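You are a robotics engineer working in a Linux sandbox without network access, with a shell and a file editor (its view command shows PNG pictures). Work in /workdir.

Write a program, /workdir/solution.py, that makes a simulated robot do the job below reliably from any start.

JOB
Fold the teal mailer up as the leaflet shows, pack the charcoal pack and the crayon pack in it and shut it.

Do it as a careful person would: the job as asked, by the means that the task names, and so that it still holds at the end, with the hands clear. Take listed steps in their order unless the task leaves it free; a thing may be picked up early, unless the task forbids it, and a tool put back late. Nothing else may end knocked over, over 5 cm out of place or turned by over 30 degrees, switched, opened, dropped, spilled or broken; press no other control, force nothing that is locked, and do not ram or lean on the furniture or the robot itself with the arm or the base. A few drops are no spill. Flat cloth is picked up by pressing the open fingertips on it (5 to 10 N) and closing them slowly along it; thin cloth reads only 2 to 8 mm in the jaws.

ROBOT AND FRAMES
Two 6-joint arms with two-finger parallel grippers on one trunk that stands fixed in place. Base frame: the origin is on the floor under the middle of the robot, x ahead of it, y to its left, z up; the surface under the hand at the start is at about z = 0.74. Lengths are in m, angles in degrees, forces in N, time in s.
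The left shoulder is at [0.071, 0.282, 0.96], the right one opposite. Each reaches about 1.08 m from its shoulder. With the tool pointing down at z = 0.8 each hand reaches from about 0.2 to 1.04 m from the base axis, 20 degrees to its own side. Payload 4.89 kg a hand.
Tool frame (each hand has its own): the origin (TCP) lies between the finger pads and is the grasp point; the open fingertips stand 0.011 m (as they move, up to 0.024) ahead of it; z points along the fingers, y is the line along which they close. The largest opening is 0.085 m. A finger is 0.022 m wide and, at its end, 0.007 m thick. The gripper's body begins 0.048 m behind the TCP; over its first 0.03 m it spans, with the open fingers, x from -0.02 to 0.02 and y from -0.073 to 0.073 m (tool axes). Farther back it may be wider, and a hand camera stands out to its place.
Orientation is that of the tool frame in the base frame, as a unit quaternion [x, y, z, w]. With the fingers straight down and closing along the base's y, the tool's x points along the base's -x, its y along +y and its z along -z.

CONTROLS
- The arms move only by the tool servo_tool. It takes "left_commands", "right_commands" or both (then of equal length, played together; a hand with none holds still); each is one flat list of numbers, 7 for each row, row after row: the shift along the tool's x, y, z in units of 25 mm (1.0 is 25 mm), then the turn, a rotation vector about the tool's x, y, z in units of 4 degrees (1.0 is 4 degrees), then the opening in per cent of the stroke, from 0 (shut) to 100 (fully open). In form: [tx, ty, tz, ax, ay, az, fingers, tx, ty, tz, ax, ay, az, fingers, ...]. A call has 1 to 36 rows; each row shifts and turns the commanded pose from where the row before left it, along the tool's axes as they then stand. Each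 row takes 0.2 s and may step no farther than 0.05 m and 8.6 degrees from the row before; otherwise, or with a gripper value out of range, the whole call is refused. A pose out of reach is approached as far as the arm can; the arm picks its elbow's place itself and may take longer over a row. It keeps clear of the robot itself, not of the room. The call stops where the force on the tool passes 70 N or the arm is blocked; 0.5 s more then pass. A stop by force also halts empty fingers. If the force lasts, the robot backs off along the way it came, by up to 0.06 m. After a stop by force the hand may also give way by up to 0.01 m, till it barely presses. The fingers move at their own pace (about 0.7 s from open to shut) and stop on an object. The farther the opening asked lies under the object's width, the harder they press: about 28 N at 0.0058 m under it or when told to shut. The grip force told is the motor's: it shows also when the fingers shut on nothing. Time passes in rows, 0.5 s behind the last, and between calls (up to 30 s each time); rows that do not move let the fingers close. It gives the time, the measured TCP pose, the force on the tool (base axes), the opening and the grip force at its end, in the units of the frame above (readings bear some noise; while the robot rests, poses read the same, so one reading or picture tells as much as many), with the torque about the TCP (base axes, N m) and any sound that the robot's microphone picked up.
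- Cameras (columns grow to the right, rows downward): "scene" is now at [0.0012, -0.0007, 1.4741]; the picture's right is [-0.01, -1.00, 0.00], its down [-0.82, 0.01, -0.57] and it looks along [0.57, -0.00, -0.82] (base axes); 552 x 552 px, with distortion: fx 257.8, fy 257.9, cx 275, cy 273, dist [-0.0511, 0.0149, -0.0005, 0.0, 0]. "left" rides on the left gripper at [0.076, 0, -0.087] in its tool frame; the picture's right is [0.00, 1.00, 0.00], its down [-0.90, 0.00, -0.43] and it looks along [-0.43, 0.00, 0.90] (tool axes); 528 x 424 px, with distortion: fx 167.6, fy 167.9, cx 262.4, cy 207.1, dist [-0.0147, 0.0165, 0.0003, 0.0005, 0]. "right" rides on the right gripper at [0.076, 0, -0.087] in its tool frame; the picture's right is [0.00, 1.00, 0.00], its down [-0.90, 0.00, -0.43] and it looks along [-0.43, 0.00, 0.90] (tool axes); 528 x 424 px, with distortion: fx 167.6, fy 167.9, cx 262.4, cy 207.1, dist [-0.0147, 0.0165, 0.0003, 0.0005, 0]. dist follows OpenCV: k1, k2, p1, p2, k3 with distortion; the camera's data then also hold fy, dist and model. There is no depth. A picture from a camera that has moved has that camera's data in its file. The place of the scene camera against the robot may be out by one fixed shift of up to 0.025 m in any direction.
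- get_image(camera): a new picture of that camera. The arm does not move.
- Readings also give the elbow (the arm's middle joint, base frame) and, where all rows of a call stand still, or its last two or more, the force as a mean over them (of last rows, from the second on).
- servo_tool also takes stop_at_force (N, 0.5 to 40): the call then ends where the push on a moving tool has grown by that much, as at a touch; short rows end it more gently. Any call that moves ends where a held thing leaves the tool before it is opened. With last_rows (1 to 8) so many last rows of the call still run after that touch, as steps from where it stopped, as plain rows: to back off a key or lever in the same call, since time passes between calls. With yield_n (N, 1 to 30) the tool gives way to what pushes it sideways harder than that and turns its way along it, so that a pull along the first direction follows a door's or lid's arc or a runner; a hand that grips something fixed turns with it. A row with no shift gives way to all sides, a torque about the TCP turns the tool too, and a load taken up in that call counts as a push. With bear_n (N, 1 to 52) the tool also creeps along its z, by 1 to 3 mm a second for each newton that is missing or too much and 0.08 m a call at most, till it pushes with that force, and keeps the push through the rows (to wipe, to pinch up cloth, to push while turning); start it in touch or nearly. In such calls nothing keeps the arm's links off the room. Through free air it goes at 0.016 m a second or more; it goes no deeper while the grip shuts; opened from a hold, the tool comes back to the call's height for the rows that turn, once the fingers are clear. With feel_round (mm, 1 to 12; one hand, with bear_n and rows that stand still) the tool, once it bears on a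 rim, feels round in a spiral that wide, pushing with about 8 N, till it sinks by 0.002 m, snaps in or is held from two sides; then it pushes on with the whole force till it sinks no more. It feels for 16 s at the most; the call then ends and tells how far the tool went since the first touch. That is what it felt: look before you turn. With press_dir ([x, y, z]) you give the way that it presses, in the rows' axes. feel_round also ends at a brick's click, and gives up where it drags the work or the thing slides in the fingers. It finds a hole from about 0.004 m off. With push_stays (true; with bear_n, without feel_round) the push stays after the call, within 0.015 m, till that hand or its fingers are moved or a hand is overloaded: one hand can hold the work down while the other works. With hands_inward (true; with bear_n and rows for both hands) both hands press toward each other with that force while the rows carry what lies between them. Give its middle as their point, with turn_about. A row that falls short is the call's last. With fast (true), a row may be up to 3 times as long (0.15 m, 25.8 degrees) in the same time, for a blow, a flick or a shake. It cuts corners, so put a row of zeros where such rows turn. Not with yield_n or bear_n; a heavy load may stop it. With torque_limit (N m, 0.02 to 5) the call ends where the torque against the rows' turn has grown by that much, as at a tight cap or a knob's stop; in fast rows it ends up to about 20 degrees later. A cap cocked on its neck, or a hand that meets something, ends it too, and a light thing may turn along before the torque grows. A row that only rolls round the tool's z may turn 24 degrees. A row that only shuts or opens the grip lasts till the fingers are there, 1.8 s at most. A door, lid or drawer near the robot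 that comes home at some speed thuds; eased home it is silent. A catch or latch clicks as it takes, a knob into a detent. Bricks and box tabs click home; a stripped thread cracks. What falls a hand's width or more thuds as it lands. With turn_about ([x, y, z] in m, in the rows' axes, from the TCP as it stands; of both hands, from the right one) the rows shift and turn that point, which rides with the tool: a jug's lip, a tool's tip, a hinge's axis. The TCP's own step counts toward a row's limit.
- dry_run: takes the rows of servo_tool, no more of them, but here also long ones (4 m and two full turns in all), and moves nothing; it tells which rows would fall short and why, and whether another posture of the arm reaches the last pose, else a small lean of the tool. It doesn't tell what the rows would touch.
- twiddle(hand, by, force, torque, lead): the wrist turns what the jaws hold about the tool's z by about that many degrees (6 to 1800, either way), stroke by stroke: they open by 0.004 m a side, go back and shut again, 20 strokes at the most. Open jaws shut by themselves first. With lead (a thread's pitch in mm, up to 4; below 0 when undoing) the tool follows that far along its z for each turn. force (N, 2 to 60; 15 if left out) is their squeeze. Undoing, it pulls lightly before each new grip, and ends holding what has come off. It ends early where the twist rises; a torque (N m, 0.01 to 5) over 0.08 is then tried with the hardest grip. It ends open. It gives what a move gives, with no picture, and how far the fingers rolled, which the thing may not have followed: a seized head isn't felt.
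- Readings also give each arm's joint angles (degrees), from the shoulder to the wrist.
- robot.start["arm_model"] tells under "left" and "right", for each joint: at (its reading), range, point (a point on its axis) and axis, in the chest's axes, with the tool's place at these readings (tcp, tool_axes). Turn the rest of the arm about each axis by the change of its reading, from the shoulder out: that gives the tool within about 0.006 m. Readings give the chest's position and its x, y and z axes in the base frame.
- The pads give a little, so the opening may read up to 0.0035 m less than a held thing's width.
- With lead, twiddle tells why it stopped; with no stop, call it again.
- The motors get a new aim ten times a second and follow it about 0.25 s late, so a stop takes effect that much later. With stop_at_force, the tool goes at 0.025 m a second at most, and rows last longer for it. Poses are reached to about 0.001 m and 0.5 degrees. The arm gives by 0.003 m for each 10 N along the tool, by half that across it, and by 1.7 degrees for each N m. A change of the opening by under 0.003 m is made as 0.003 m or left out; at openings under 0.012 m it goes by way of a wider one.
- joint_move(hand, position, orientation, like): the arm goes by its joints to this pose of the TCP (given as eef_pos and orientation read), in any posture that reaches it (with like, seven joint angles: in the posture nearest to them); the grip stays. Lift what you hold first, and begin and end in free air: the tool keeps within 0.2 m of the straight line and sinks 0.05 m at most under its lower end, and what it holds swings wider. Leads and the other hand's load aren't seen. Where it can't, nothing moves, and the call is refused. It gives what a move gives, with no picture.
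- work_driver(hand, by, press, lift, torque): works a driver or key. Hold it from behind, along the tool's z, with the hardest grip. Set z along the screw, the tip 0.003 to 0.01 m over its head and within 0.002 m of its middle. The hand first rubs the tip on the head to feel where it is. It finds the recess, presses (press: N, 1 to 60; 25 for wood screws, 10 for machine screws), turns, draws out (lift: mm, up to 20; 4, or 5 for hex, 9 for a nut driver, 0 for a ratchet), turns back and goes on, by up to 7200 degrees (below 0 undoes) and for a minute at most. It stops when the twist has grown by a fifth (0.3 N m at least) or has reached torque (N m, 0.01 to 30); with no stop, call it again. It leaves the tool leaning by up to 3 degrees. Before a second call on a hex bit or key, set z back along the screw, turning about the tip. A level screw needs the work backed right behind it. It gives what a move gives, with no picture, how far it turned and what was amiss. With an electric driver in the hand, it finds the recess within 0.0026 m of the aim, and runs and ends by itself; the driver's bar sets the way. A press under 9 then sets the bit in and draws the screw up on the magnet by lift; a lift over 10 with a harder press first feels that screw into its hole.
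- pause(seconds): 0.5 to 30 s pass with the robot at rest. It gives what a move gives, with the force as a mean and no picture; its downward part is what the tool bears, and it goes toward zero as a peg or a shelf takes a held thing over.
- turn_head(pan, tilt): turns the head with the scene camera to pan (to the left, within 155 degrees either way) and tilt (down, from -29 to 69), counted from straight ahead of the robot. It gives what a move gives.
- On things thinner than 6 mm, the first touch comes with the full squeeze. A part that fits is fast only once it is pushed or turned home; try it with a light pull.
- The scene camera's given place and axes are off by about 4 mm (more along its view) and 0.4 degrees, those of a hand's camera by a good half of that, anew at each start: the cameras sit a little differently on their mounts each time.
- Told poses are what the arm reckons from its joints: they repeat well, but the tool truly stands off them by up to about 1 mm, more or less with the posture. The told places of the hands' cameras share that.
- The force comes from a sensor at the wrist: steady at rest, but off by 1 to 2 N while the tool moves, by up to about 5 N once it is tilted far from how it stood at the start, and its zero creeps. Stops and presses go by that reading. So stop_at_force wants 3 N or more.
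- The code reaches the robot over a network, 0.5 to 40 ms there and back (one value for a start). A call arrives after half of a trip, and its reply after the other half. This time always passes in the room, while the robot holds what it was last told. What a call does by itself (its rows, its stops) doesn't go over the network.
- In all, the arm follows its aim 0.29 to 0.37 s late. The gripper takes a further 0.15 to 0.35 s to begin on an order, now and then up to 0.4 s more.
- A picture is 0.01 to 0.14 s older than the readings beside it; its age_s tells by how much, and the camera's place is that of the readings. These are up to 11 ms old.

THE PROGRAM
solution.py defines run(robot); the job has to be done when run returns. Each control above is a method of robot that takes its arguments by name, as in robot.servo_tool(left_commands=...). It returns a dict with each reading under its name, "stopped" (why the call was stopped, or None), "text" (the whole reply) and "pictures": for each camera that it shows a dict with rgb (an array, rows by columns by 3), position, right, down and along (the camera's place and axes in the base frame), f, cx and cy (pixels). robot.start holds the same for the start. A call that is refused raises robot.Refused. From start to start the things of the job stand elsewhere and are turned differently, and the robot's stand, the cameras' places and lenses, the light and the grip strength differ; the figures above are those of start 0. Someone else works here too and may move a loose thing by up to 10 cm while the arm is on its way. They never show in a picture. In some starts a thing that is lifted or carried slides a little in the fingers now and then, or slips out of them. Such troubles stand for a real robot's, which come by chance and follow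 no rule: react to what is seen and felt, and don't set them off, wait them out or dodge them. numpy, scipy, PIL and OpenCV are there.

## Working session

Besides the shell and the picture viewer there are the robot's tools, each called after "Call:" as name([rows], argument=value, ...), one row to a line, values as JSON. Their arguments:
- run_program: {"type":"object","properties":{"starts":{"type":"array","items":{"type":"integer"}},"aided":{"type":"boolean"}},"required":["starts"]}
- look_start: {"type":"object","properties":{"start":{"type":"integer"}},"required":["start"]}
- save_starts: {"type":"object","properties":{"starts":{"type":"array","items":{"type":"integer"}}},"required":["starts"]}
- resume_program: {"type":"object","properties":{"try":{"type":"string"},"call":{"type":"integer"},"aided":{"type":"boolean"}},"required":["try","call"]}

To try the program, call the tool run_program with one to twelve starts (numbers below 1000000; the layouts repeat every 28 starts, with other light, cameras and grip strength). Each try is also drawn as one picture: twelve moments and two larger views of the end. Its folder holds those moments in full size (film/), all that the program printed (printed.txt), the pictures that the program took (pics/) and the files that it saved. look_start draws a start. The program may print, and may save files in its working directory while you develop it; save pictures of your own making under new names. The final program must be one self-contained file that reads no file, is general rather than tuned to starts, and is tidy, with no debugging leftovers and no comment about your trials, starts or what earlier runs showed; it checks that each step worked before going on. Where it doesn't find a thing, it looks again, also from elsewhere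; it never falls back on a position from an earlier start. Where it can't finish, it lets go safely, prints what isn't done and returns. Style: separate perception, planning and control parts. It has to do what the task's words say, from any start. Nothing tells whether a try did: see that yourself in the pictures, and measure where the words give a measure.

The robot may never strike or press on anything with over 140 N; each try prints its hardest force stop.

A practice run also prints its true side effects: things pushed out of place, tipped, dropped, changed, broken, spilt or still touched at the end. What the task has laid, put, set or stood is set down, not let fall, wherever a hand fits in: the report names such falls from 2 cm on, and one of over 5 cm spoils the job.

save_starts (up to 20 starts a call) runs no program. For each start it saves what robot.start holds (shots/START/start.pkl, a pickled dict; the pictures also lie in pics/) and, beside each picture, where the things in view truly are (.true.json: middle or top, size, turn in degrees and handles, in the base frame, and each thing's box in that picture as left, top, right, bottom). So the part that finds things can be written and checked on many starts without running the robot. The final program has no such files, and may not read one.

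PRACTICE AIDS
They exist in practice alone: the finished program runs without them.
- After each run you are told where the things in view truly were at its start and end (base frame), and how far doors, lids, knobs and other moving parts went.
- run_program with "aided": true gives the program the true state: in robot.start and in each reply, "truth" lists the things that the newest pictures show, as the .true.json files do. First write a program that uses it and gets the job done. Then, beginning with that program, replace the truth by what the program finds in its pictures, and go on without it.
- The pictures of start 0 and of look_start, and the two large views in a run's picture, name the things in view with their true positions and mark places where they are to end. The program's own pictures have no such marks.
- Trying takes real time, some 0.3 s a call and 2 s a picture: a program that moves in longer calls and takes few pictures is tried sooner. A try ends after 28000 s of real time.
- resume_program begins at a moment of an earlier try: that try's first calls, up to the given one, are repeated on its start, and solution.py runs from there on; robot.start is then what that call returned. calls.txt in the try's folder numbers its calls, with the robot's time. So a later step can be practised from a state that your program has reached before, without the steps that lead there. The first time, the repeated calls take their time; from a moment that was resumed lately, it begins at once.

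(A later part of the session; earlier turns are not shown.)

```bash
        roll = [side_touch(frame, hand, 90, angle) for angle in sweep(100 + bend, 230, 16)]
    for inside, outside, height in ((64, 108, 12), (76, 106, 12), (84, 105, 13), (92, 105, 14), (92, 105, 14)):
        roll.append(place(frame, (SIDE[hand] * (inside + outside) / 2, 0, height), stance(), outside - inside))
    return Plan(reach=[gate(frame, hand), ready.shifted(aside(frame, hand, 25, 70)), ready],
                rise=rise, roll=[pose for pose in roll for _ in range(2)])


def lock_plan(frame, hand):
    """The jaws squeeze the double wall, which brings the tabs over their slots, and the palm presses on its top."""
    def clamp(height, opening, x=100, y=24):
        return place(frame, (SIDE[hand] * x, y, height), stance(0, 0, -38), opening)

    return Plan(reach=[gate(frame, hand, 40), clamp(95, 50, 90, -10)], wide=clamp(24, 50, 90), astride=clamp(24, 16),
                squeeze=dwell(clamp(24, 0), 1.2) + [clamp(17, 0)],
                release=dwell(clamp(15, 18), 1) + [clamp(22, 18)],
                away=dwell(clamp(20, 30), 0.6) + [clamp(95, 30, y=-10)])


# ---- the tuck and the lid

def tuck_plan(mailer, hand):
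    """The jaws take the tuck by its faces, bend the lid back out of the packs' way, and fold the tuck forward."""
    frame, s = mailer.frame, SIDE[hand]
    rest = mailer.angles['lid'] + mailer.angles['back wall'] - 90, mailer.angles['tuck']

    def grip(lid, tuck, opening=0.0, radius=20.0):
        lean = lid + tuck
        y, z = 55 - 104.6 * sind(lid) - radius * sind(lean), 64.5 + 104.6 * cosd(lid) + radius * cosd(lean)
        return place(frame, (s * 32, y, z), stance(s * 90, 0, -lean), opening)

    back = [grip(angle, max(-angle, rest[1])) for angle in sweep(rest[0], -68)]
    return Plan(reach=[place(frame, (s * 170, 30, 250), stance(s * 45), 50), grip(*rest, 50, 75)],
                astride=grip(*rest, 50),
                shut=[grip(*rest, 20), grip(*rest, 8)] + dwell(grip(*rest), 1),
                fold=back + [grip(-68, angle) for angle in sweep(83, 132)] + dwell(grip(-68, 132), 3.6),
                away=[grip(-50, 108), grip(-35, 80)] + dwell(grip(-35, 80, 30), 0.8) + [grip(-35, 80, 30, 85)],
                leave=place(frame, (s * 170, 30, 240), stance(s * 45), 30))


def lid_grip(frame, hand, lid, tuck=None, behind=30.0, lean=0.0, opening=85.0, gap=0.0):
    """One finger on the lid, behind its front corner; the other on the tuck if its angle is given, else in the air."""
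    corner = vec(54 - 104.6 * sind(lid), 64.5 + 104.6 * cosd(lid))
    rear = corner + behind * vec(sind(lid), -cosd(lid)) + CARD / 2 * vec(cosd(lid), sind(lid))
    if tuck is None:
        if lid + lean < 0:
            rear[0] = corner[0] + 2 + gap
        front = rear - opening * vec(cosd(lean), -sind(lean))
    else:
        down = lid + tuck
        front = corner + 30 * vec(-sind(down), cosd(down)) + CARD / 2 * vec(cosd(down), sind(down))
        opening, lean = np.linalg.norm(rear - front), np.degrees(np.arctan2(front[1] - rear[1], rear[0] - front[0]))
    s = SIDE[hand]
    return place(frame, (-s * 30, *(rear + front) / 2), stance(s * 90, s * 5, lean), opening)


def lid_plan(mailer, hand):
    """With a side wall held down, the jaws straddle the lid's corner, curl the tuck in as they swing, press it home."""
    frame, rest, s = mailer.frame, mailer.angles['lid'], SIDE[hand]

    def grip(*args, **options):
        return lid_grip(frame, hand, *args, **options)

    hold = place(frame, (-s * 109, -15, 68), stance(-s * 90, -s * 20))
    astride = grip(rest, behind=12, gap=10)
    above = astride.shifted((TABLE_TOP + 235 - astride.tip[2]) * UP)
    swing = [grip(angle, behind=14) for angle in sweep(rest, max(rest, 0))]
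    if rest < 15:
        swing.append(grip(15, behind=18, lean=10))
    swing += [grip(28, behind=20, lean=30)] + dwell(grip(28, behind=22, lean=30, opening=50), 1.4)
    for lid, tuck in ((35, 75), (42, 95), (48, 114)):
        swing += dwell(grip(lid, tuck), 1.2)
    home = dwell(grip(68, lean=-20, opening=55), 0.6) + dwell(grip(68, lean=-10, opening=70), 0.8)
    home += [grip(angle, behind=22, lean=-10, opening=70) for angle in (78, 86, 90, 93, 96)]
    return Plan(to_hold=[gate(frame, OTHER[hand]), hold.shifted(35 * UP)], hold=hold,
                reach=[above.shifted(aside(frame, hand, 170)), above], astride=astride,
                swing=swing + [grip(lid, 113) for lid in (55, 62, 68)], home=home + dwell(home[-1], 3))


# ---- the packs

def pack_grip(frame, height, opening):
    """The jaws across a pack, with the hand's camera on the robot's side of it."""
    return place(Frame(frame.origin, wrap(frame.yaw, 180)), (0, 0, height), stance(-90), opening)


def squeeze(name):
    """The opening that is asked for to hold a pack."""
    return PACKS[name][1] - 7


def pick_plan(name, frame):
    def grip(*args):
        return pack_grip(frame, *args)

    return Plan(hover=[grip(220, 85), grip(110, 85)], near=[grip(70, 80), grip(30, 76)], astride=grip(GRIP_HEIGHT, 76),
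                shut=[grip(GRIP_HEIGHT, PACKS[name][1] + 6)] + dwell(grip(GRIP_HEIGHT, squeeze(name)), 1),
                lift=grip(22, squeeze(name)))


def set_down_plan(name, frame):
    """The pack goes low over the table to a place, and is let go of there."""
    def grip(*args):
        return pack_grip(frame, *args)

    return Plan(carry=grip(22, squeeze(name)), lower=grip(GRIP_HEIGHT + 1, squeeze(name)),
                release=dwell(grip(GRIP_HEIGHT + 1, 76), 1) + [grip(110, 76)], leave=grip(200, 40))


def stack_height(name):
    """How high a pack's underside lies in the mailer, with the packs that go in before it under it."""
    names = list(PACKS)
    return CARD + sum(PACKS[other][2] for other in names[:names.index(name)])


def packing_plan(frame, hand, name, pack):
    """From where a pack lay: low over the table to the mailer's side, up and in under the wings, and down into it."""
    def grip(x, y, height, opening=squeeze(name)):
        return place(frame, (SIDE[hand] * x, y, height), stance(SIDE[hand] * 90), opening)

    x, y, _ = frame.into(pack.origin)
    low, loose = max(stack_height(name) + GRIP_HEIGHT + 1.5, DEEPEST), PACKS[name][1] + 4
    return Plan(carry=[pack_grip(pack, 30, squeeze(name)), grip(max(abs(x), 240), y, 30), grip(240, -50, 30),
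                       grip(215, -50, 97)],
                enter=[grip(20, -50, 97), grip(0, -10, 92), grip(0, 0, 86)],
                lower=grip(0, 0, low + 6), settle=grip(0, 0, low),
                release=dwell(grip(0, 0, low, loose), 1) + [grip(0, 0, low + 12, loose)],
                away=dwell(grip(0, 0, low + 18, 20), 0.8) + [grip(0, 0, 85, 20), grip(0, -50, 130, 20)])


def way_back(path, pose):
    """The path backward, from its waypoint that is nearest to the pose."""
    return path[np.argmin([np.linalg.norm(other.tip - pose.tip) for other in path])::-1]
EOF
cat > fin/6_job.py <<'EOF'

# ================================================================== the job

TRIES = 4


class Job:
    """The steps of the job in their order. Each is checked by a look, and tried again where it hasn't worked."""

    def __init__(self, robot):
        self.robot, self.arms, self.eyes = robot, Arms(robot), Eyes(robot)
        self.box = self.edge = self.space = self.view = None
        self.flat = True
        self.slack = {}  # how far each crease may have moved between two looks
        self.unsure = ()  # the creases that have been worked on since the last look
        self.packs = {}  # where each pack was last seen
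        self.holder = None  # the hand that pinches the front wall
        self.locked, self.carried = set(), set()
        self.to_do = ['folding the mailer', *(f'packing the {name}' for name in PACKS), 'shutting the mailer']

    def do(self):
        self.clear_the_way(self.survey())
        self.fold_up()
        self.to_do.pop(0)
        for name in PACKS:
            self.achieve(f'the {name} is not in the mailer', lambda: self.holds(name), self.pack, name, tries=6)
            self.to_do.pop(0)
        self.fold('right', 'lid', 84, self.shut_lid)
        self.to_do.pop(0)

    def fold_up(self):
        self.achieve('the blank is not squared up', lambda: squared(self.box.frame, self.space.spot, self.edge.yaw),
                     self.square_up, tries=7)
        self.achieve('the cameras do not agree on the blank', lambda: self.eyes.mounts['left'].any(), self.calibrate)
        self.fold('right', 'back wall', 72, self.raise_back_wall)
        self.fold('right', 'front wall', 66, self.raise_front_wall)
        for hand in HANDS:
            self.fold(hand, f'{hand} back ear', 68, self.fold_flap, back_ear_plan)
            self.fold(hand, f'{hand} front ear', 68, self.fold_flap, front_ear_plan)
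        for hand in HANDS[::-1]:
            self.achieve(f'the {hand} side wall is not locked', lambda: hand in self.locked,
                         self.make_side, hand, self.arms.clicks)
        for hand in HANDS:
            self.fold(hand, f'{hand} wing', 80, self.fold_flap, wing_plan)
        self.fold('right', 'tuck', 55, self.fold_tuck)

    # ---- trying, looking and backing off

    def achieve(self, failure, done, step, *args, tries=TRIES):
        for _ in range(tries):
            if done():
                return
            try:
                step(*args)
            except Hitch as hitch:
                print(f'Backing off: {failure} yet ({hitch}).')
                self.back_off()
                self.look(OTHER[self.holder or 'left'])
        if not done():
            raise Unfinished(failure)

    def fold(self, hand, crease, least, step, *args):
        """Has a step fold a crease, till the hand's camera sees it rest at the least angle or more."""
        def attempt():
            step(hand, crease, *args)
            self.look(hand)

        self.achieve(f'the {crease} is not folded', lambda: self.box.angles[crease] >= least, attempt)

    def work_on(self, *creases):
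        self.unsure = creases
        self.slack.update(dict.fromkeys(creases, 6))

    def expect(self, angles):
        """Takes creases to stand at these angles, till the next look tells better."""
        self.box = self.box.bent(angles)

    def waiting_pose(self, hand):
        return over_blank(self.box.frame, hand) if self.flat else station(self.box.frame, hand)

    def look(self, hand):
        """Measures the mailer with this hand's camera, and from other places where that shows too little of it."""
        for shift in viewpoint_shifts(hand):
            self.arms.go(hand, self.waiting_pose(hand).shifted(shift))
            picture = self.eyes.take(hand)
            found = track_mailer([picture], self.box, self.slack, self.unsure)
            if found:
                self.box, self.unsure, self.view = found, (), picture
                if not self.flat and abs(wrap(found.frame.yaw - SQUARE)) > 50:
                    raise Unfinished('the mailer has been turned away from the hands')
                return picture
            self.box = search_mailer(self.eyes.take('scene'), self.box, range(-60, 61, 6), 240)
        raise Unfinished('the mailer is not to be seen as it should be')

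    def back_off(self):
        """Draws the free hands back from the work, and up to where they wait."""
        for hand in HANDS:
            pose = self.arms.pose(hand)
            if hand != self.holder and pose.tip[2] < TABLE_TOP + 205:
                self.arms.go(hand, retreat(pose, self.arms.width(hand)), 12.0)
                self.withdraw(hand)

    def withdraw(self, hand):
        way = [] if self.flat else [gate(self.box.frame, hand, self.arms.opening[hand])]
        self.arms.go(hand, way + [self.waiting_pose(hand)])

    def leave(self):
        """Lets go of the mailer and takes both hands well clear."""
        if self.holder:
            self.let_go()
        if self.box:
            self.back_off()
            self.arms.move({hand: well_clear(hand, self.arms.aim[hand]) for hand in HANDS})

    # ---- finding the things and bringing the blank to the table's edge

    def overview(self, pan=0.0, tilt=50.0):
        self.robot.turn_head(pan=pan, tilt=tilt)
        self.arms.move({hand: parked(hand) for hand in HANDS})
        return self.eyes.take('scene')

    def survey(self):
        """Finds the blank and the table's edge. Returns the head camera's picture of the table."""
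        ahead = Chart(half=(600, 400))
        for pan, tilt in ((0, 50), (25, 42), (-25, 42)):
            scene = self.overview(pan, tilt)
            self.box = track_mailer([scene], search_mailer(scene, Mailer(AHEAD), range(0, 360, 6), 480), {})
            self.edge = find_edge(scene, ahead)
            if self.box and self.edge:
                break
        else:
            raise Unfinished('the flat mailer is not to be seen on the table')
        close = self.look('left' if self.box.frame.out(BLANK_MIDDLE)[1] > 0 else 'right')
        self.eyes.calibrate([close, self.eyes.take('scene')], self.box, ['scene'])
        scene.remount(self.eyes.mounts['scene'])
        self.edge = find_edge(scene, ahead) or self.edge
        return scene

    def clear_the_way(self, scene):
        """Sets aside a pack that lies where the blank is going to pass."""
        for name in PACKS:
            self.packs[name] = find_pack(scene, name, AHEAD, 640) or self.seek_pack(name)
        chart = Chart(cell=5.0)
        self.space = Workspace(chart, whole_table(scene, chart, self.box, self.packs), self.box, self.edge)
        for name in PACKS:
            goal = self.space.parking_place(name, self.packs)
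            if goal:
                self.achieve(f'the {name} is not out of the way', lambda: self.space.spares(name, self.packs[name]),
                             self.set_aside, name, goal)

    def slide(self, frames, points):
        """Takes the blank through the frames, with each hand's fingertips at a point of its rim."""
        plan = stroke_plan(frames, points)
        self.arms.move(plan.down)
        self.arms.move(plan.push, stop_at_force=25.0)
        self.box = self.box.moved(frames[-1])
        self.arms.move({hand: plan.up[hand] + [self.waiting_pose(hand)] for hand in HANDS})

    def square_up(self):
        self.slide(*turning_stroke(self.box.frame, self.space.spot, self.edge.yaw))
        self.look('right')

    def calibrate(self):
        """Looks at the blank with each hand spun three ways, to learn how the hands' cameras sit."""
        frame, pictures = self.box.frame, []
        for hand in HANDS:
            self.arms.go(OTHER[hand], over_blank(frame, OTHER[hand], side=330))
            for pose in calibration_poses(frame, hand):
                self.arms.go(hand, pose)
                pictures.append(self.eyes.take(hand))
        self.arms.go(HANDS[-1], self.waiting_pose(HANDS[-1]))
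        seen = [track_mailer([picture], self.box, {}) for picture in pictures]
        self.box = seen[-1] or self.box
        if all(box and box.frame.gap(self.box.frame) < 16 for box in seen):
            self.box = self.eyes.calibrate(pictures, self.box, HANDS)

    def bring_to_edge(self, within):
        """Slides the blank till its front wall juts out over the table's edge."""
        for _ in range(TRIES):
            picture = self.look('right')
            self.edge = find_edge(picture, Chart(self.edge.origin, (90, 360), 2.0)) or self.edge
            depth, skew = off_the_edge(self.box.frame, self.edge)
            if self.flat and (skew > 50 or abs(self.box.frame.origin[1]) > 60):
                self.slide(*turning_stroke(self.box.frame, self.space.spot, self.edge.yaw))
            elif max(abs(depth), skew) > within:
                self.slide(*edge_stroke(self.box.frame, self.edge))
            else:
                return
        raise Hitch('the blank does not come to the edge')

    # ---- the front and back walls

    def raise_back_wall(self, hand, crease):
        arms, other = self.arms, OTHER[hand]
        if self.box.angles[crease] < 15:
            self.bring_to_edge(4)
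            self.work_on(crease)
            seesaw = seesaw_plan(self.box.frame)
            arms.move(seesaw.reach)
            arms.move(seesaw.tip, 5.0, stop_at_force=15.0)
            arms.go(hand, seesaw.slip_under, 15.0)
            arms.go(other, seesaw.release)
        else:
            self.work_on(crease)
            arms.go(hand, way_behind_lid(self.box.frame, self.box.angles[crease] - 12))
        self.flat = False
        plan = back_wall_plan(self.box.frame, self.box.angles[crease] - 12)
        arms.hold_down(other, plan.floor_hold, 40)
        arms.go(hand, plan.rise, 25.0)
        self.expect({crease: 50})
        arms.lift(other, 20)
        arms.hold_down(other, plan.side_hold, 40)
        arms.go(hand, plan.fold, 25.0)
        arms.press(hand, 28, 6.6)
        arms.lift(hand, 7)
        arms.go(hand, plan.away, 30.0)
        self.expect({crease: 85, 'left back ear': -15, 'right back ear': -15})
        self.slack.update({'left back ear': 6, 'right back ear': 6})
        arms.lift(other, 57)
        arms.move(plan.leave)

    def raise_front_wall(self, hand, crease):
        arms, other = self.arms, OTHER[hand]
        if self.box.angles[crease] < 45:
            self.bring_to_edge(22)
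        self.work_on(crease)
        plan = front_wall_plan(self.box)
        arms.move(plan.reach)
        arms.hold_down(other, plan.hold, 40)
        arms.feel(hand, plan.under)
        arms.go(hand, plan.fold, 9.0)
        arms.go(hand, plan.away, 20.0)
        self.expect({crease: 78})
        arms.lift(other, 63)
        arms.move(plan.leave)

    # ---- holding the mailer by its front wall

    def on_card(self, hand):
        return abs(self.arms.width(hand) - CARD) < 1.8

    def pinching(self, hand):
        offset = self.arms.pose(hand).tip - pinch_pose(self.box.frame, hand).tip
        return self.holder == hand and self.on_card(hand) and np.linalg.norm(offset) < 12

    def steady(self, hand):
        """Has this hand pinch the front wall and bear down, away from the table's edge; the other hand then looks."""
        if self.pinching(hand):
            return
        self.free_the_hands()
        arms, goal = self.arms, away_from_edge(self.edge)
        plan = pinch_plan(self.box, hand, goal, sides_up=len(self.locked) == 2)
        arms.go(hand, plan.reach)
        arms.feel(hand, plan.astride)
        arms.go(hand, plan.shut)
        if not self.on_card(hand):
            raise Hitch('the jaws missed the front wall')
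        self.holder = hand
        if self.box.frame.gap(goal) > 35:
            arms.go(hand, plan.shift, 15.0)
            self.box = self.box.moved(goal)
        arms.press(hand, 12, 0.8)
        self.expect({'front wall': 90})
        self.look(OTHER[hand])
        if not self.pinching(hand):
            raise Hitch('the mailer has shifted in the jaws')

    def let_go(self):
        hand, self.holder = self.holder, None
        self.arms.go(hand, unpinch(self.box.frame, self.arms.pose(hand), springs_back=not self.locked), 25.0)
        self.withdraw(hand)
        if not self.locked:
            self.expect({'front wall': 80})

    def free_the_hands(self):
        if self.holder:
            hand = self.holder
            self.let_go()
            self.look(OTHER[hand])

    # ---- the flaps and the side walls

    def fold_flap(self, hand, crease, planner):
        self.steady(OTHER[hand])
        self.work_on(crease)
        plan = planner(self.box, hand)
        self.arms.go(hand, plan.reach)
        self.arms.go(hand, plan.ready, 15.0)
        self.arms.go(hand, plan.fold, 9.0)
        self.expect({crease: 88})
        self.arms.go(hand, plan.away, 20.0)
        self.withdraw(hand)

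    def make_side(self, hand, clicks_before):
        """Raises a side's outer wall, rolls its inner wall down over the ears and presses till the tabs click."""
        arms, panels = self.arms, [f'{hand} {name}' for name in ('outer wall', 'wall top', 'inner wall')]
        self.steady(OTHER[hand])
        if not self.locked and self.box.angles['back wall'] < 84:
            self.straighten_back_wall()
        self.work_on(*panels)
        plan = lock_plan(self.box.frame, hand)
        outer, _, inner = np.cumsum([self.box.angles[panel] for panel in panels])
        if outer < 78:  # only an inner wall that is rolled down keeps the outer one upright
            self.roll_side(hand, outer, inner)
            arms.go(hand, plan.astride)
        else:
            arms.go(hand, plan.reach)
            arms.feel(hand, plan.wide)
        for _ in range(2):
            arms.go(hand, plan.squeeze)
            if not 2.5 * CARD < arms.width(hand) < 13:
                raise Hitch('the jaws are not on the double wall')
            self.expect(dict.fromkeys(panels, 89.5))
            arms.press(hand, 50, 2.4)
            arms.go(hand, plan.release, 10.0)
            if arms.clicks >= clicks_before + 2:
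                break
        arms.go(hand, plan.away)
        self.withdraw(hand)
        square = panels + [f'{hand} front ear', f'{hand} back ear', 'front wall', 'back wall']
        self.expect(dict.fromkeys(square, 89.5))
        if arms.clicks > clicks_before:
            self.locked.add(hand)
            self.slack.update(dict.fromkeys(square, 0.7))
            self.unsure = ()
        self.look(hand)

    def straighten_back_wall(self):
        """Pushes the back wall upright: while it sags, its ears stand too high for a side to close over them."""
        plan = nudge_plan(self.box)
        self.arms.go('right', plan.reach)
        self.arms.go('right', plan.push, 10.0)
        self.arms.go('right', plan.leave)
        self.expect({'back wall': 86})
        self.look('right')

    def roll_side(self, hand, outer, inner):
        arms, frame = self.arms, self.box.frame
        if outer < 15:
            plan, under = roll_plan(frame, hand, 12, 12), under_side_plan(frame, hand)
            arms.move(under.tip, 25.0)
            arms.go(hand, under.slip_under, 15.0)
            arms.move(under.level, 10.0)
            arms.press(self.holder, 10)
            if not self.pinching(self.holder):
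                raise Hitch('the mailer has slid in the jaws')
        else:
            plan = roll_plan(frame, hand, outer, inner)
            arms.go(hand, plan.reach)
        arms.go(hand, plan.rise, 15.0)
        arms.go(hand, plan.roll, 8.0)
        if arms.width(hand) > plan.roll[-1].opening + 6:
            raise Hitch('the inner wall does not come down')

    def fold_tuck(self, hand, crease):
        self.steady(OTHER[hand])
        self.work_on('lid', crease)
        arms, plan = self.arms, tuck_plan(self.box, hand)
        arms.go(hand, plan.reach)
        arms.feel(hand, plan.astride)
        arms.go(hand, plan.shut)
        if not self.on_card(hand):
            raise Hitch('the jaws missed the tuck')
        arms.go(hand, plan.fold, 8.0)
        self.expect({'lid': -33, crease: 75})
        arms.go(hand, plan.away, 15.0)
        arms.go(hand, plan.leave)

    # ---- the packs

    def seek_pack(self, name):
        """Looks over the table for a pack, with the head camera and then with the hands' cameras."""
        for pan in (0, 30, -30):
            found = find_pack(self.overview(pan), name, AHEAD, 640)
            if found:
                return found
        for hand in HANDS:
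            for pose in search_poses(hand):
                self.arms.go(hand, pose)
                found = find_pack(self.eyes.take(hand), name, AHEAD, 640)
                if found:
                    return found
            self.arms.go(hand, parked(hand))
        raise Unfinished(f'the {name} is not to be seen')

    def hover_over(self, name):
        """Takes the hand on a pack's side over it, and follows it till its camera finds it there. Returns that hand."""
        for _ in range(TRIES):
            frame = self.packs[name]
            hand = 'left' if frame.origin[1] > self.box.frame.origin[1] else 'right'
            self.arms.go(hand, pick_plan(name, frame).hover)
            found = find_pack(self.eyes.take(hand), name, frame, 160)
            if found and found.gap(frame, radius=50, period=180) < 30:
                self.packs[name] = found
                return hand
            self.arms.lift(hand, 110)
            self.packs[name] = found or self.seek_pack(name)
        raise Hitch('it does not lie still')

    def pick_up(self, name):
        """Takes a pack across its width. Returns the hand that holds it."""
        hand = self.hover_over(name)
        plan = pick_plan(name, self.packs[name])
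        self.arms.go(hand, plan.near)
        self.arms.feel(hand, plan.astride, 8.0)
        self.arms.go(hand, plan.shut)
        self.carry(hand, name, plan.lift, 10.0)
        return hand

    def carry(self, hand, name, path, speed):
        self.arms.go(hand, path, speed)
        self.check_grip(hand, name)

    def check_grip(self, hand, name):
        if abs(self.arms.width(hand) - PACKS[name][1]) > 4:
            raise Hitch('it is not between the jaws')

    def set_down(self, hand, name, frame):
        plan = set_down_plan(name, frame)
        self.carry(hand, name, plan.carry, 25.0)
        self.arms.go(hand, plan.lower, 4.0)
        self.arms.go(hand, plan.release)
        self.packs[name] = find_pack(self.eyes.take(hand), name, frame, 160) or frame
        self.arms.go(hand, [plan.leave, self.waiting_pose(hand)])

    def set_aside(self, name, goal):
        self.set_down(self.pick_up(name), name, goal)

    def holds(self, name):
        """Whether the last look shows the pack lying in the mailer."""
        found = name in self.carried and find_pack(self.view, name, self.box.frame, 70, stack_height(name))
        return bool(found) and np.all(np.abs(self.box.frame.into(found.origin)[:2]) < (60, 35))

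    def pack(self, name):
        """Lays a pack in the middle of the mailer, on top of what is in it. One that doesn't go in is put back."""
        self.free_the_hands()
        arms, hand = self.arms, self.pick_up(name)
        self.carried.add(name)
        self.look(OTHER[hand])
        plan = packing_plan(self.box.frame, hand, name, self.packs[name])
        try:
            self.carry(hand, name, plan.carry, 30.0)
            self.carry(hand, name, plan.enter, 35.0)
            arms.feel(hand, plan.lower)
        except Hitch:
            self.check_grip(hand, name)
            arms.go(hand, way_back(plan.carry + plan.enter, arms.pose(hand)), 30.0)
            self.set_down(hand, name, self.packs[name])
            raise
        arms.go(hand, plan.settle, 4.0)
        arms.go(hand, plan.release, 6.0)
        arms.go(hand, plan.away, 20.0)
        self.withdraw(hand)
        self.look(hand)

    # ---- the lid

    def shut_lid(self, hand, crease):
        self.work_on(crease)
        arms, other, plan = self.arms, OTHER[hand], lid_plan(self.box, hand)
        arms.go(other, plan.to_hold)
        arms.hold_down(other, plan.hold, 25)
        arms.go(hand, plan.reach)
        arms.feel(hand, plan.astride)
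        arms.go(hand, plan.swing, 8.0)
        if arms.width(hand) > plan.swing[-1].opening + 6:
            raise Hitch('the tuck has not curled in')
        arms.go(hand, plan.home, 6.0)
        self.expect({crease: 90, 'tuck': 89, 'left wing': 90, 'right wing': 90})
        arms.lift(hand, 100)
        arms.lift(other, 60)
        arms.move({h: self.waiting_pose(h) for h in HANDS})


def run(robot):
    job = Job(robot)
    try:
        job.do()
        print('The mailer is folded, packed and shut.')
    except (Unfinished, Hitch, robot.Refused) as trouble:
        print(f'Stopped: {trouble}. Not done: {", ".join(job.to_do)}.')
    finally:
        try:
            job.leave()
        except (Hitch, robot.Refused) as trouble:
            print(f'The hands could not be taken clear: {trouble}.')
EOF
python3 - <<'EOF'
exec(open('ed.py').read())
edit('0_head.py',('import re\n','import re\nfrom types import SimpleNamespace as Plan\n'))
edit('1_geometry.py',(('    def gap(self','        return np.linalg.norm(self.origin - other'),'''    def gap(self, other, radius=100, period=360):
        """Roughly the farthest that a point within the radius lies from its place in the other frame."""
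'''),('''        return np.linalg.norm(self.origin - other.origin) + radius * np.radians(abs(wrap(self.yaw - other.yaw)))
''','''        return np.linalg.norm(self.origin - other.origin) + radius * np.radians(abs(wrap(self.yaw - other.yaw, period)))


AHEAD = Frame((750, 0), 0)  # the middle of what the arms can reach, round which things are looked for
'''))
edit('3_perception.py',('centre=(750, 0)','centre=AHEAD.origin'),
('''[1:-1, 1:-1]

''','''[1:-1, 1:-1]

    def distance_to(self, polygons):
        return self.room(1 - self.draw(polygons), open_sides=True)

'''),
('def find_edge','''def whole_table(picture, chart, mailer, packs):
    """The cells of the chart that belong to the table top: bare, or hidden by the mailer or a pack."""
    things = mailer.faces() + [on_table(picture.eye, pack_corners(*item)) for item in packs.items()]
    return table_top(picture, chart) | (chart.distance_to(things) < 25)


def find_edge'''))
s=open('mock.py').read().replace("if w<1 and names[0]==\"make_side\" or names[:2]==['lock_side','make_side'] and w<1","if w<1 and names[0]=='make_side'"); open('mock.py','w').write(s)
s=open('fin/dev.py').read().replace("not in('achieve','fold','do','attempt')","not in('achieve','fold','do','attempt','fold_up','carry')"); open('fin/dev.py','w').write(s)
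EOF
cat > cmp.py <<'EOF'
import pickle,sys,difflib,numpy as np
for n in sys.argv[1:]:
    a,b=[pickle.load(open(f'/tmp/{k}{n}.pkl','rb')) for k in('old','trace')]
    key=lambda t:str((np.round(t[1],2)+0.).tolist())+str((np.round(t[2],2)+0.).tolist())+t[3]
    for op,i,j,k,l in difflib.SequenceMatcher(None,list(map(key,a)),list(map(key,b)),autojunk=False).get_opcodes():
        if op!='equal': print(n,op,i,j,[(t[0],len(t[1])//7,len(t[2])//7) for t in a[i:j]][:4],'->',[(t[0],len(t[1])//7,len(t[2])//7) for t in b[k:l]][:4])
EOF
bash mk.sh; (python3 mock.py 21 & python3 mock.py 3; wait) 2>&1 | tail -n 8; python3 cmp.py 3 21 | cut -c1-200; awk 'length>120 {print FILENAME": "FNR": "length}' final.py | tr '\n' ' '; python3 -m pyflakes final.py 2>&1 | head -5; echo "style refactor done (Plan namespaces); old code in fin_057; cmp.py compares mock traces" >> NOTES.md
```

```text
start 3 The mailer is folded, packed and shut.
  calls 245 time 493 far: {}
start 21 The mailer is folded, packed and shut.
  calls 273 time 552 far: {}
3 delete 12 13 [('calibrate', 1, 0)] -> []
3 replace 162 163 [('pack', 1, 0)] -> [('pack', 0, 1)]
21 delete 35 36 [('calibrate', 1, 0)] -> []
21 replace 185 186 [('pack', 1, 0)] -> [('pack', 0, 1)]
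final.py: 393: 123 final.py: 406: 125 
python3.13: No module named pyflakes
```

```bash
cd /workdir && cat mk.sh && bash mk.sh && awk 'length>120{print FILENAME": "FNR": "length}' final.py && wc -l final.py
```

```text
cd /workdir; cat fin/[0-6]_*.py > final.py; cp final.py solution.py
if [ "$1" != final ]; then cat fin/dev.py exp.py >> solution.py; fi; python3 -m py_compile solution.py
final.py: 393: 123
final.py: 406: 125
1697 final.py
```

```bash
cd /workdir && cat fin/0_head.py fin/1_geometry.py fin/2_model.py
```

```text
"""Folds a die-cut mailer, packs the charcoal pack and the crayon pack in it, and shuts it.

Lengths are in mm and angles in degrees. The mailer's frame lies on the table under the middle of its
floor, with X toward its right wall, Y toward its lid and Z up. A crease reads 0 when the card lies flat
and 90 when it is folded.
"""
import re
from types import SimpleNamespace as Plan

import cv2
import numpy as np
from scipy.spatial.transform import Rotation as Rot

HANDS = ('left', 'right')
SIDE = {'left': -1, 'right': 1}
OTHER = {'left': 'right', 'right': 'left'}
TABLE_TOP = 740.0
SQUARE = -90.0  # the yaw of a mailer whose front wall faces the robot


# ================================================================= geometry

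def vec(*values):
    return np.array(values, float)


def unit(vectors):
    return vectors / np.linalg.norm(vectors, axis=-1, keepdims=True)


def turn(axis, degrees):
    return Rot.from_euler(axis, degrees, degrees=True)


def sind(degrees):
    return np.sin(np.radians(degrees))


def cosd(degrees):
    return np.cos(np.radians(degrees))


def wrap(degrees, period=360):
    return (degrees + period / 2) % period - period / 2


UP = vec(0, 0, 1)


class Frame:
    """A level frame on the table top: its origin in the base frame and its yaw."""

    def __init__(self, origin, yaw):
        self.origin, self.yaw = vec(origin[0], origin[1], TABLE_TOP), float(yaw)
        self.rot = turn('z', self.yaw)

    def out(self, points):
        return self.rot.apply(points) + self.origin

    def into(self, points):
        return self.rot.inv().apply(np.asarray(points, float) - self.origin)

    def gap(self, other, radius=100, period=360):
        """Roughly the farthest that a point within the radius lies from its place in the other frame."""
        return np.linalg.norm(self.origin - other.origin) + radius * np.radians(abs(wrap(self.yaw - other.yaw, period)))


AHEAD = Frame((750, 0), 0)  # the middle of what the arms can reach, round which things are looked for


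# ========================================================== the things' shapes

CARD = 3.0
PACKS = {'charcoal pack': vec(130, 45, 17), 'crayon pack': vec(90, 52, 17)}


class Panel:
    """A convex panel of the flat blank, hung on its parent by the crease between its first two corners."""

    def __init__(self, parent, outline):
        self.parent = parent
        self.outline = np.array(outline, float)
        along = unit(np.roll(self.outline, -1, 0) - self.outline)
        self.outward = np.c_[along[:, 1], -along[:, 0]]
        self.outward *= np.sign((self.outline[0] - self.outline.mean(0)) @ self.outward[0])
        self.hinge = vec(*self.outline[0], CARD / 2)
        self.axis = np.cross(vec(*-self.outward[0], 0), UP)

    def finish(self, children):
        """Tells the creases from the cut edges, and lays out the bounding planes and points along the edges."""
        ends = np.roll(self.outline, -1, 0)
        hinges = [child.outline[:2] for child in children] + ([self.outline[:2]] if self.parent else [])
        crease = np.array([any(np.abs((hinge - corner) @ normal).max() < 0.1 for hinge in hinges)
                           for corner, normal in zip(self.outline, self.outward)])
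        bend = 1.0 * crease
        self.normals = np.vstack([np.c_[self.outward, np.zeros(len(ends))], UP, -UP])
        self.limits = np.r_[(self.outline * self.outward).sum(1) + bend, CARD, 0]
        self.teal = np.r_[crease, True, True]
        rim = []
        for a, b, shift in zip(self.outline, ends, self.outward * bend[:, None]):
            count = int(np.linalg.norm(b - a) / 8)
            rim += [(*(a + (b - a) * (k + 1) / (count + 1) + shift), z, *unit(b - a), 0)
                    for k in range(count) for z in (0, CARD)]
        self.rim, self.tangents = np.hsplit(np.array(rim), 2)


def mailer_panels():
    def both_ways(half):
        return [(-half[0][0], half[0][1])] + half + [(-x, y) for x, y in half[:0:-1]]

    panels = {
        'floor': Panel(None, both_ways([(103.3, -54), (103.3, 54)])),
        'front wall': Panel('floor', both_ways([(100, -54), (100, -117)])),
        'back wall': Panel('floor', both_ways([(100, 54), (100, 117)])),
        'lid': Panel('back wall', both_ways([(92, 117), (92, 221.6)])),
        'tuck': Panel('lid', both_ways([(87.5, 221.6), (87.5, 258), (81, 272), (68, 277.6)])),
    }
    ear = [(100, 58), (100, 115), (125, 113), (149.5, 98.5), (149.5, 58)]
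    for hand in HANDS:
        for name, parent, outline in (
                ('front ear', 'front wall', [(x, -y) for x, y in ear]),
                ('back ear', 'back wall', ear),
                ('outer wall', 'floor', [(103.3, -55), (103.3, 55), (166.3, 55), (166.3, -55)]),
                ('wall top', f'{hand} outer wall', [(166.3, -53), (166.3, 53), (173, 53), (173, -53)]),
                ('inner wall', f'{hand} wall top', [(173, -51), (173, 51), (234, 49), (234, -49)]),
                ('wing', 'lid', [(92, 118), (92, 215), (145.4, 195), (145.4, 164), (133, 144.5), (115, 128.5)])):
            panels[f'{hand} {name}'] = Panel(parent, [(SIDE[hand] * x, y) for x, y in outline])
    for name, panel in panels.items():
        panel.finish([child for child in panels.values() if child.parent == name])
    return panels


PANELS = mailer_panels()
BLANK_MIDDLE, BLANK_RADIUS = vec(0, 55, 0), 260.0  # the circle round the flat blank
LOOSE_SIDES = ((0, 0, 0), (52, 35, 72))  # the three creases of a side that lies flat, and of one that has sprung back


class Mailer:
    """The mailer as it is taken to stand: its frame and the angle of each crease."""

    def __init__(self, frame, angles=()):
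        self.frame = frame
        self.angles = {**dict.fromkeys(PANELS, 0.0), **dict(angles)}
        self.placed = {None: (frame.rot.as_matrix(), frame.origin)}
        for name, panel in PANELS.items():
            rot, shift = self.placed[panel.parent]
            fold = cv2.Rodrigues(panel.axis * np.radians(self.angles[name]))[0]
            self.placed[name] = rot @ fold, shift + rot @ (panel.hinge - fold @ panel.hinge)

    def bent(self, angles):
        return Mailer(self.frame, {**self.angles, **angles})

    def moved(self, frame):
        return Mailer(frame, self.angles)

    def out(self, name, points):
        rot, shift = self.placed[name]
        return points @ rot.T + shift

    def faces(self):
        return [self.out(name, np.c_[p.outline, np.full(len(p.outline), CARD / 2)]) for name, p in PANELS.items()]

    def cast(self, eye, targets):
        """For each ray from the eye: the number of the first panel that it meets (or -1), and whether on teal."""
        nearest, met, teal = np.full(len(targets), np.inf), np.full(len(targets), -1), np.zeros(len(targets), bool)
        for number, (name, panel) in enumerate(PANELS.items()):
            rot, shift = self.placed[name]
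            normals = panel.normals @ rot.T
            closing = normals @ (targets - eye).T + 1e-9
            depth = (panel.limits - normals @ (eye - shift))[:, None] / closing
            entries = np.where(closing < 0, depth, -np.inf)
            entry = entries.max(0)
            first = (entry > 0) & (entry < np.minimum(nearest, np.where(closing > 0, depth, np.inf).min(0)))
            nearest[first], met[first], teal[first] = entry[first], number, panel.teal[entries[:, first].argmax(0)]
        return met, teal


def hangs_on(name, crease):
    return name is not None and (name == crease or hangs_on(PANELS[name].parent, crease))


def pack_corners(name, frame, bottom=0.0):
    corners = np.array([(x, y, z) for x in (-0.5, 0.5) for y in (-0.5, 0.5) for z in (0, 1)])
    return frame.out(corners * PACKS[name] + bottom * UP)
```

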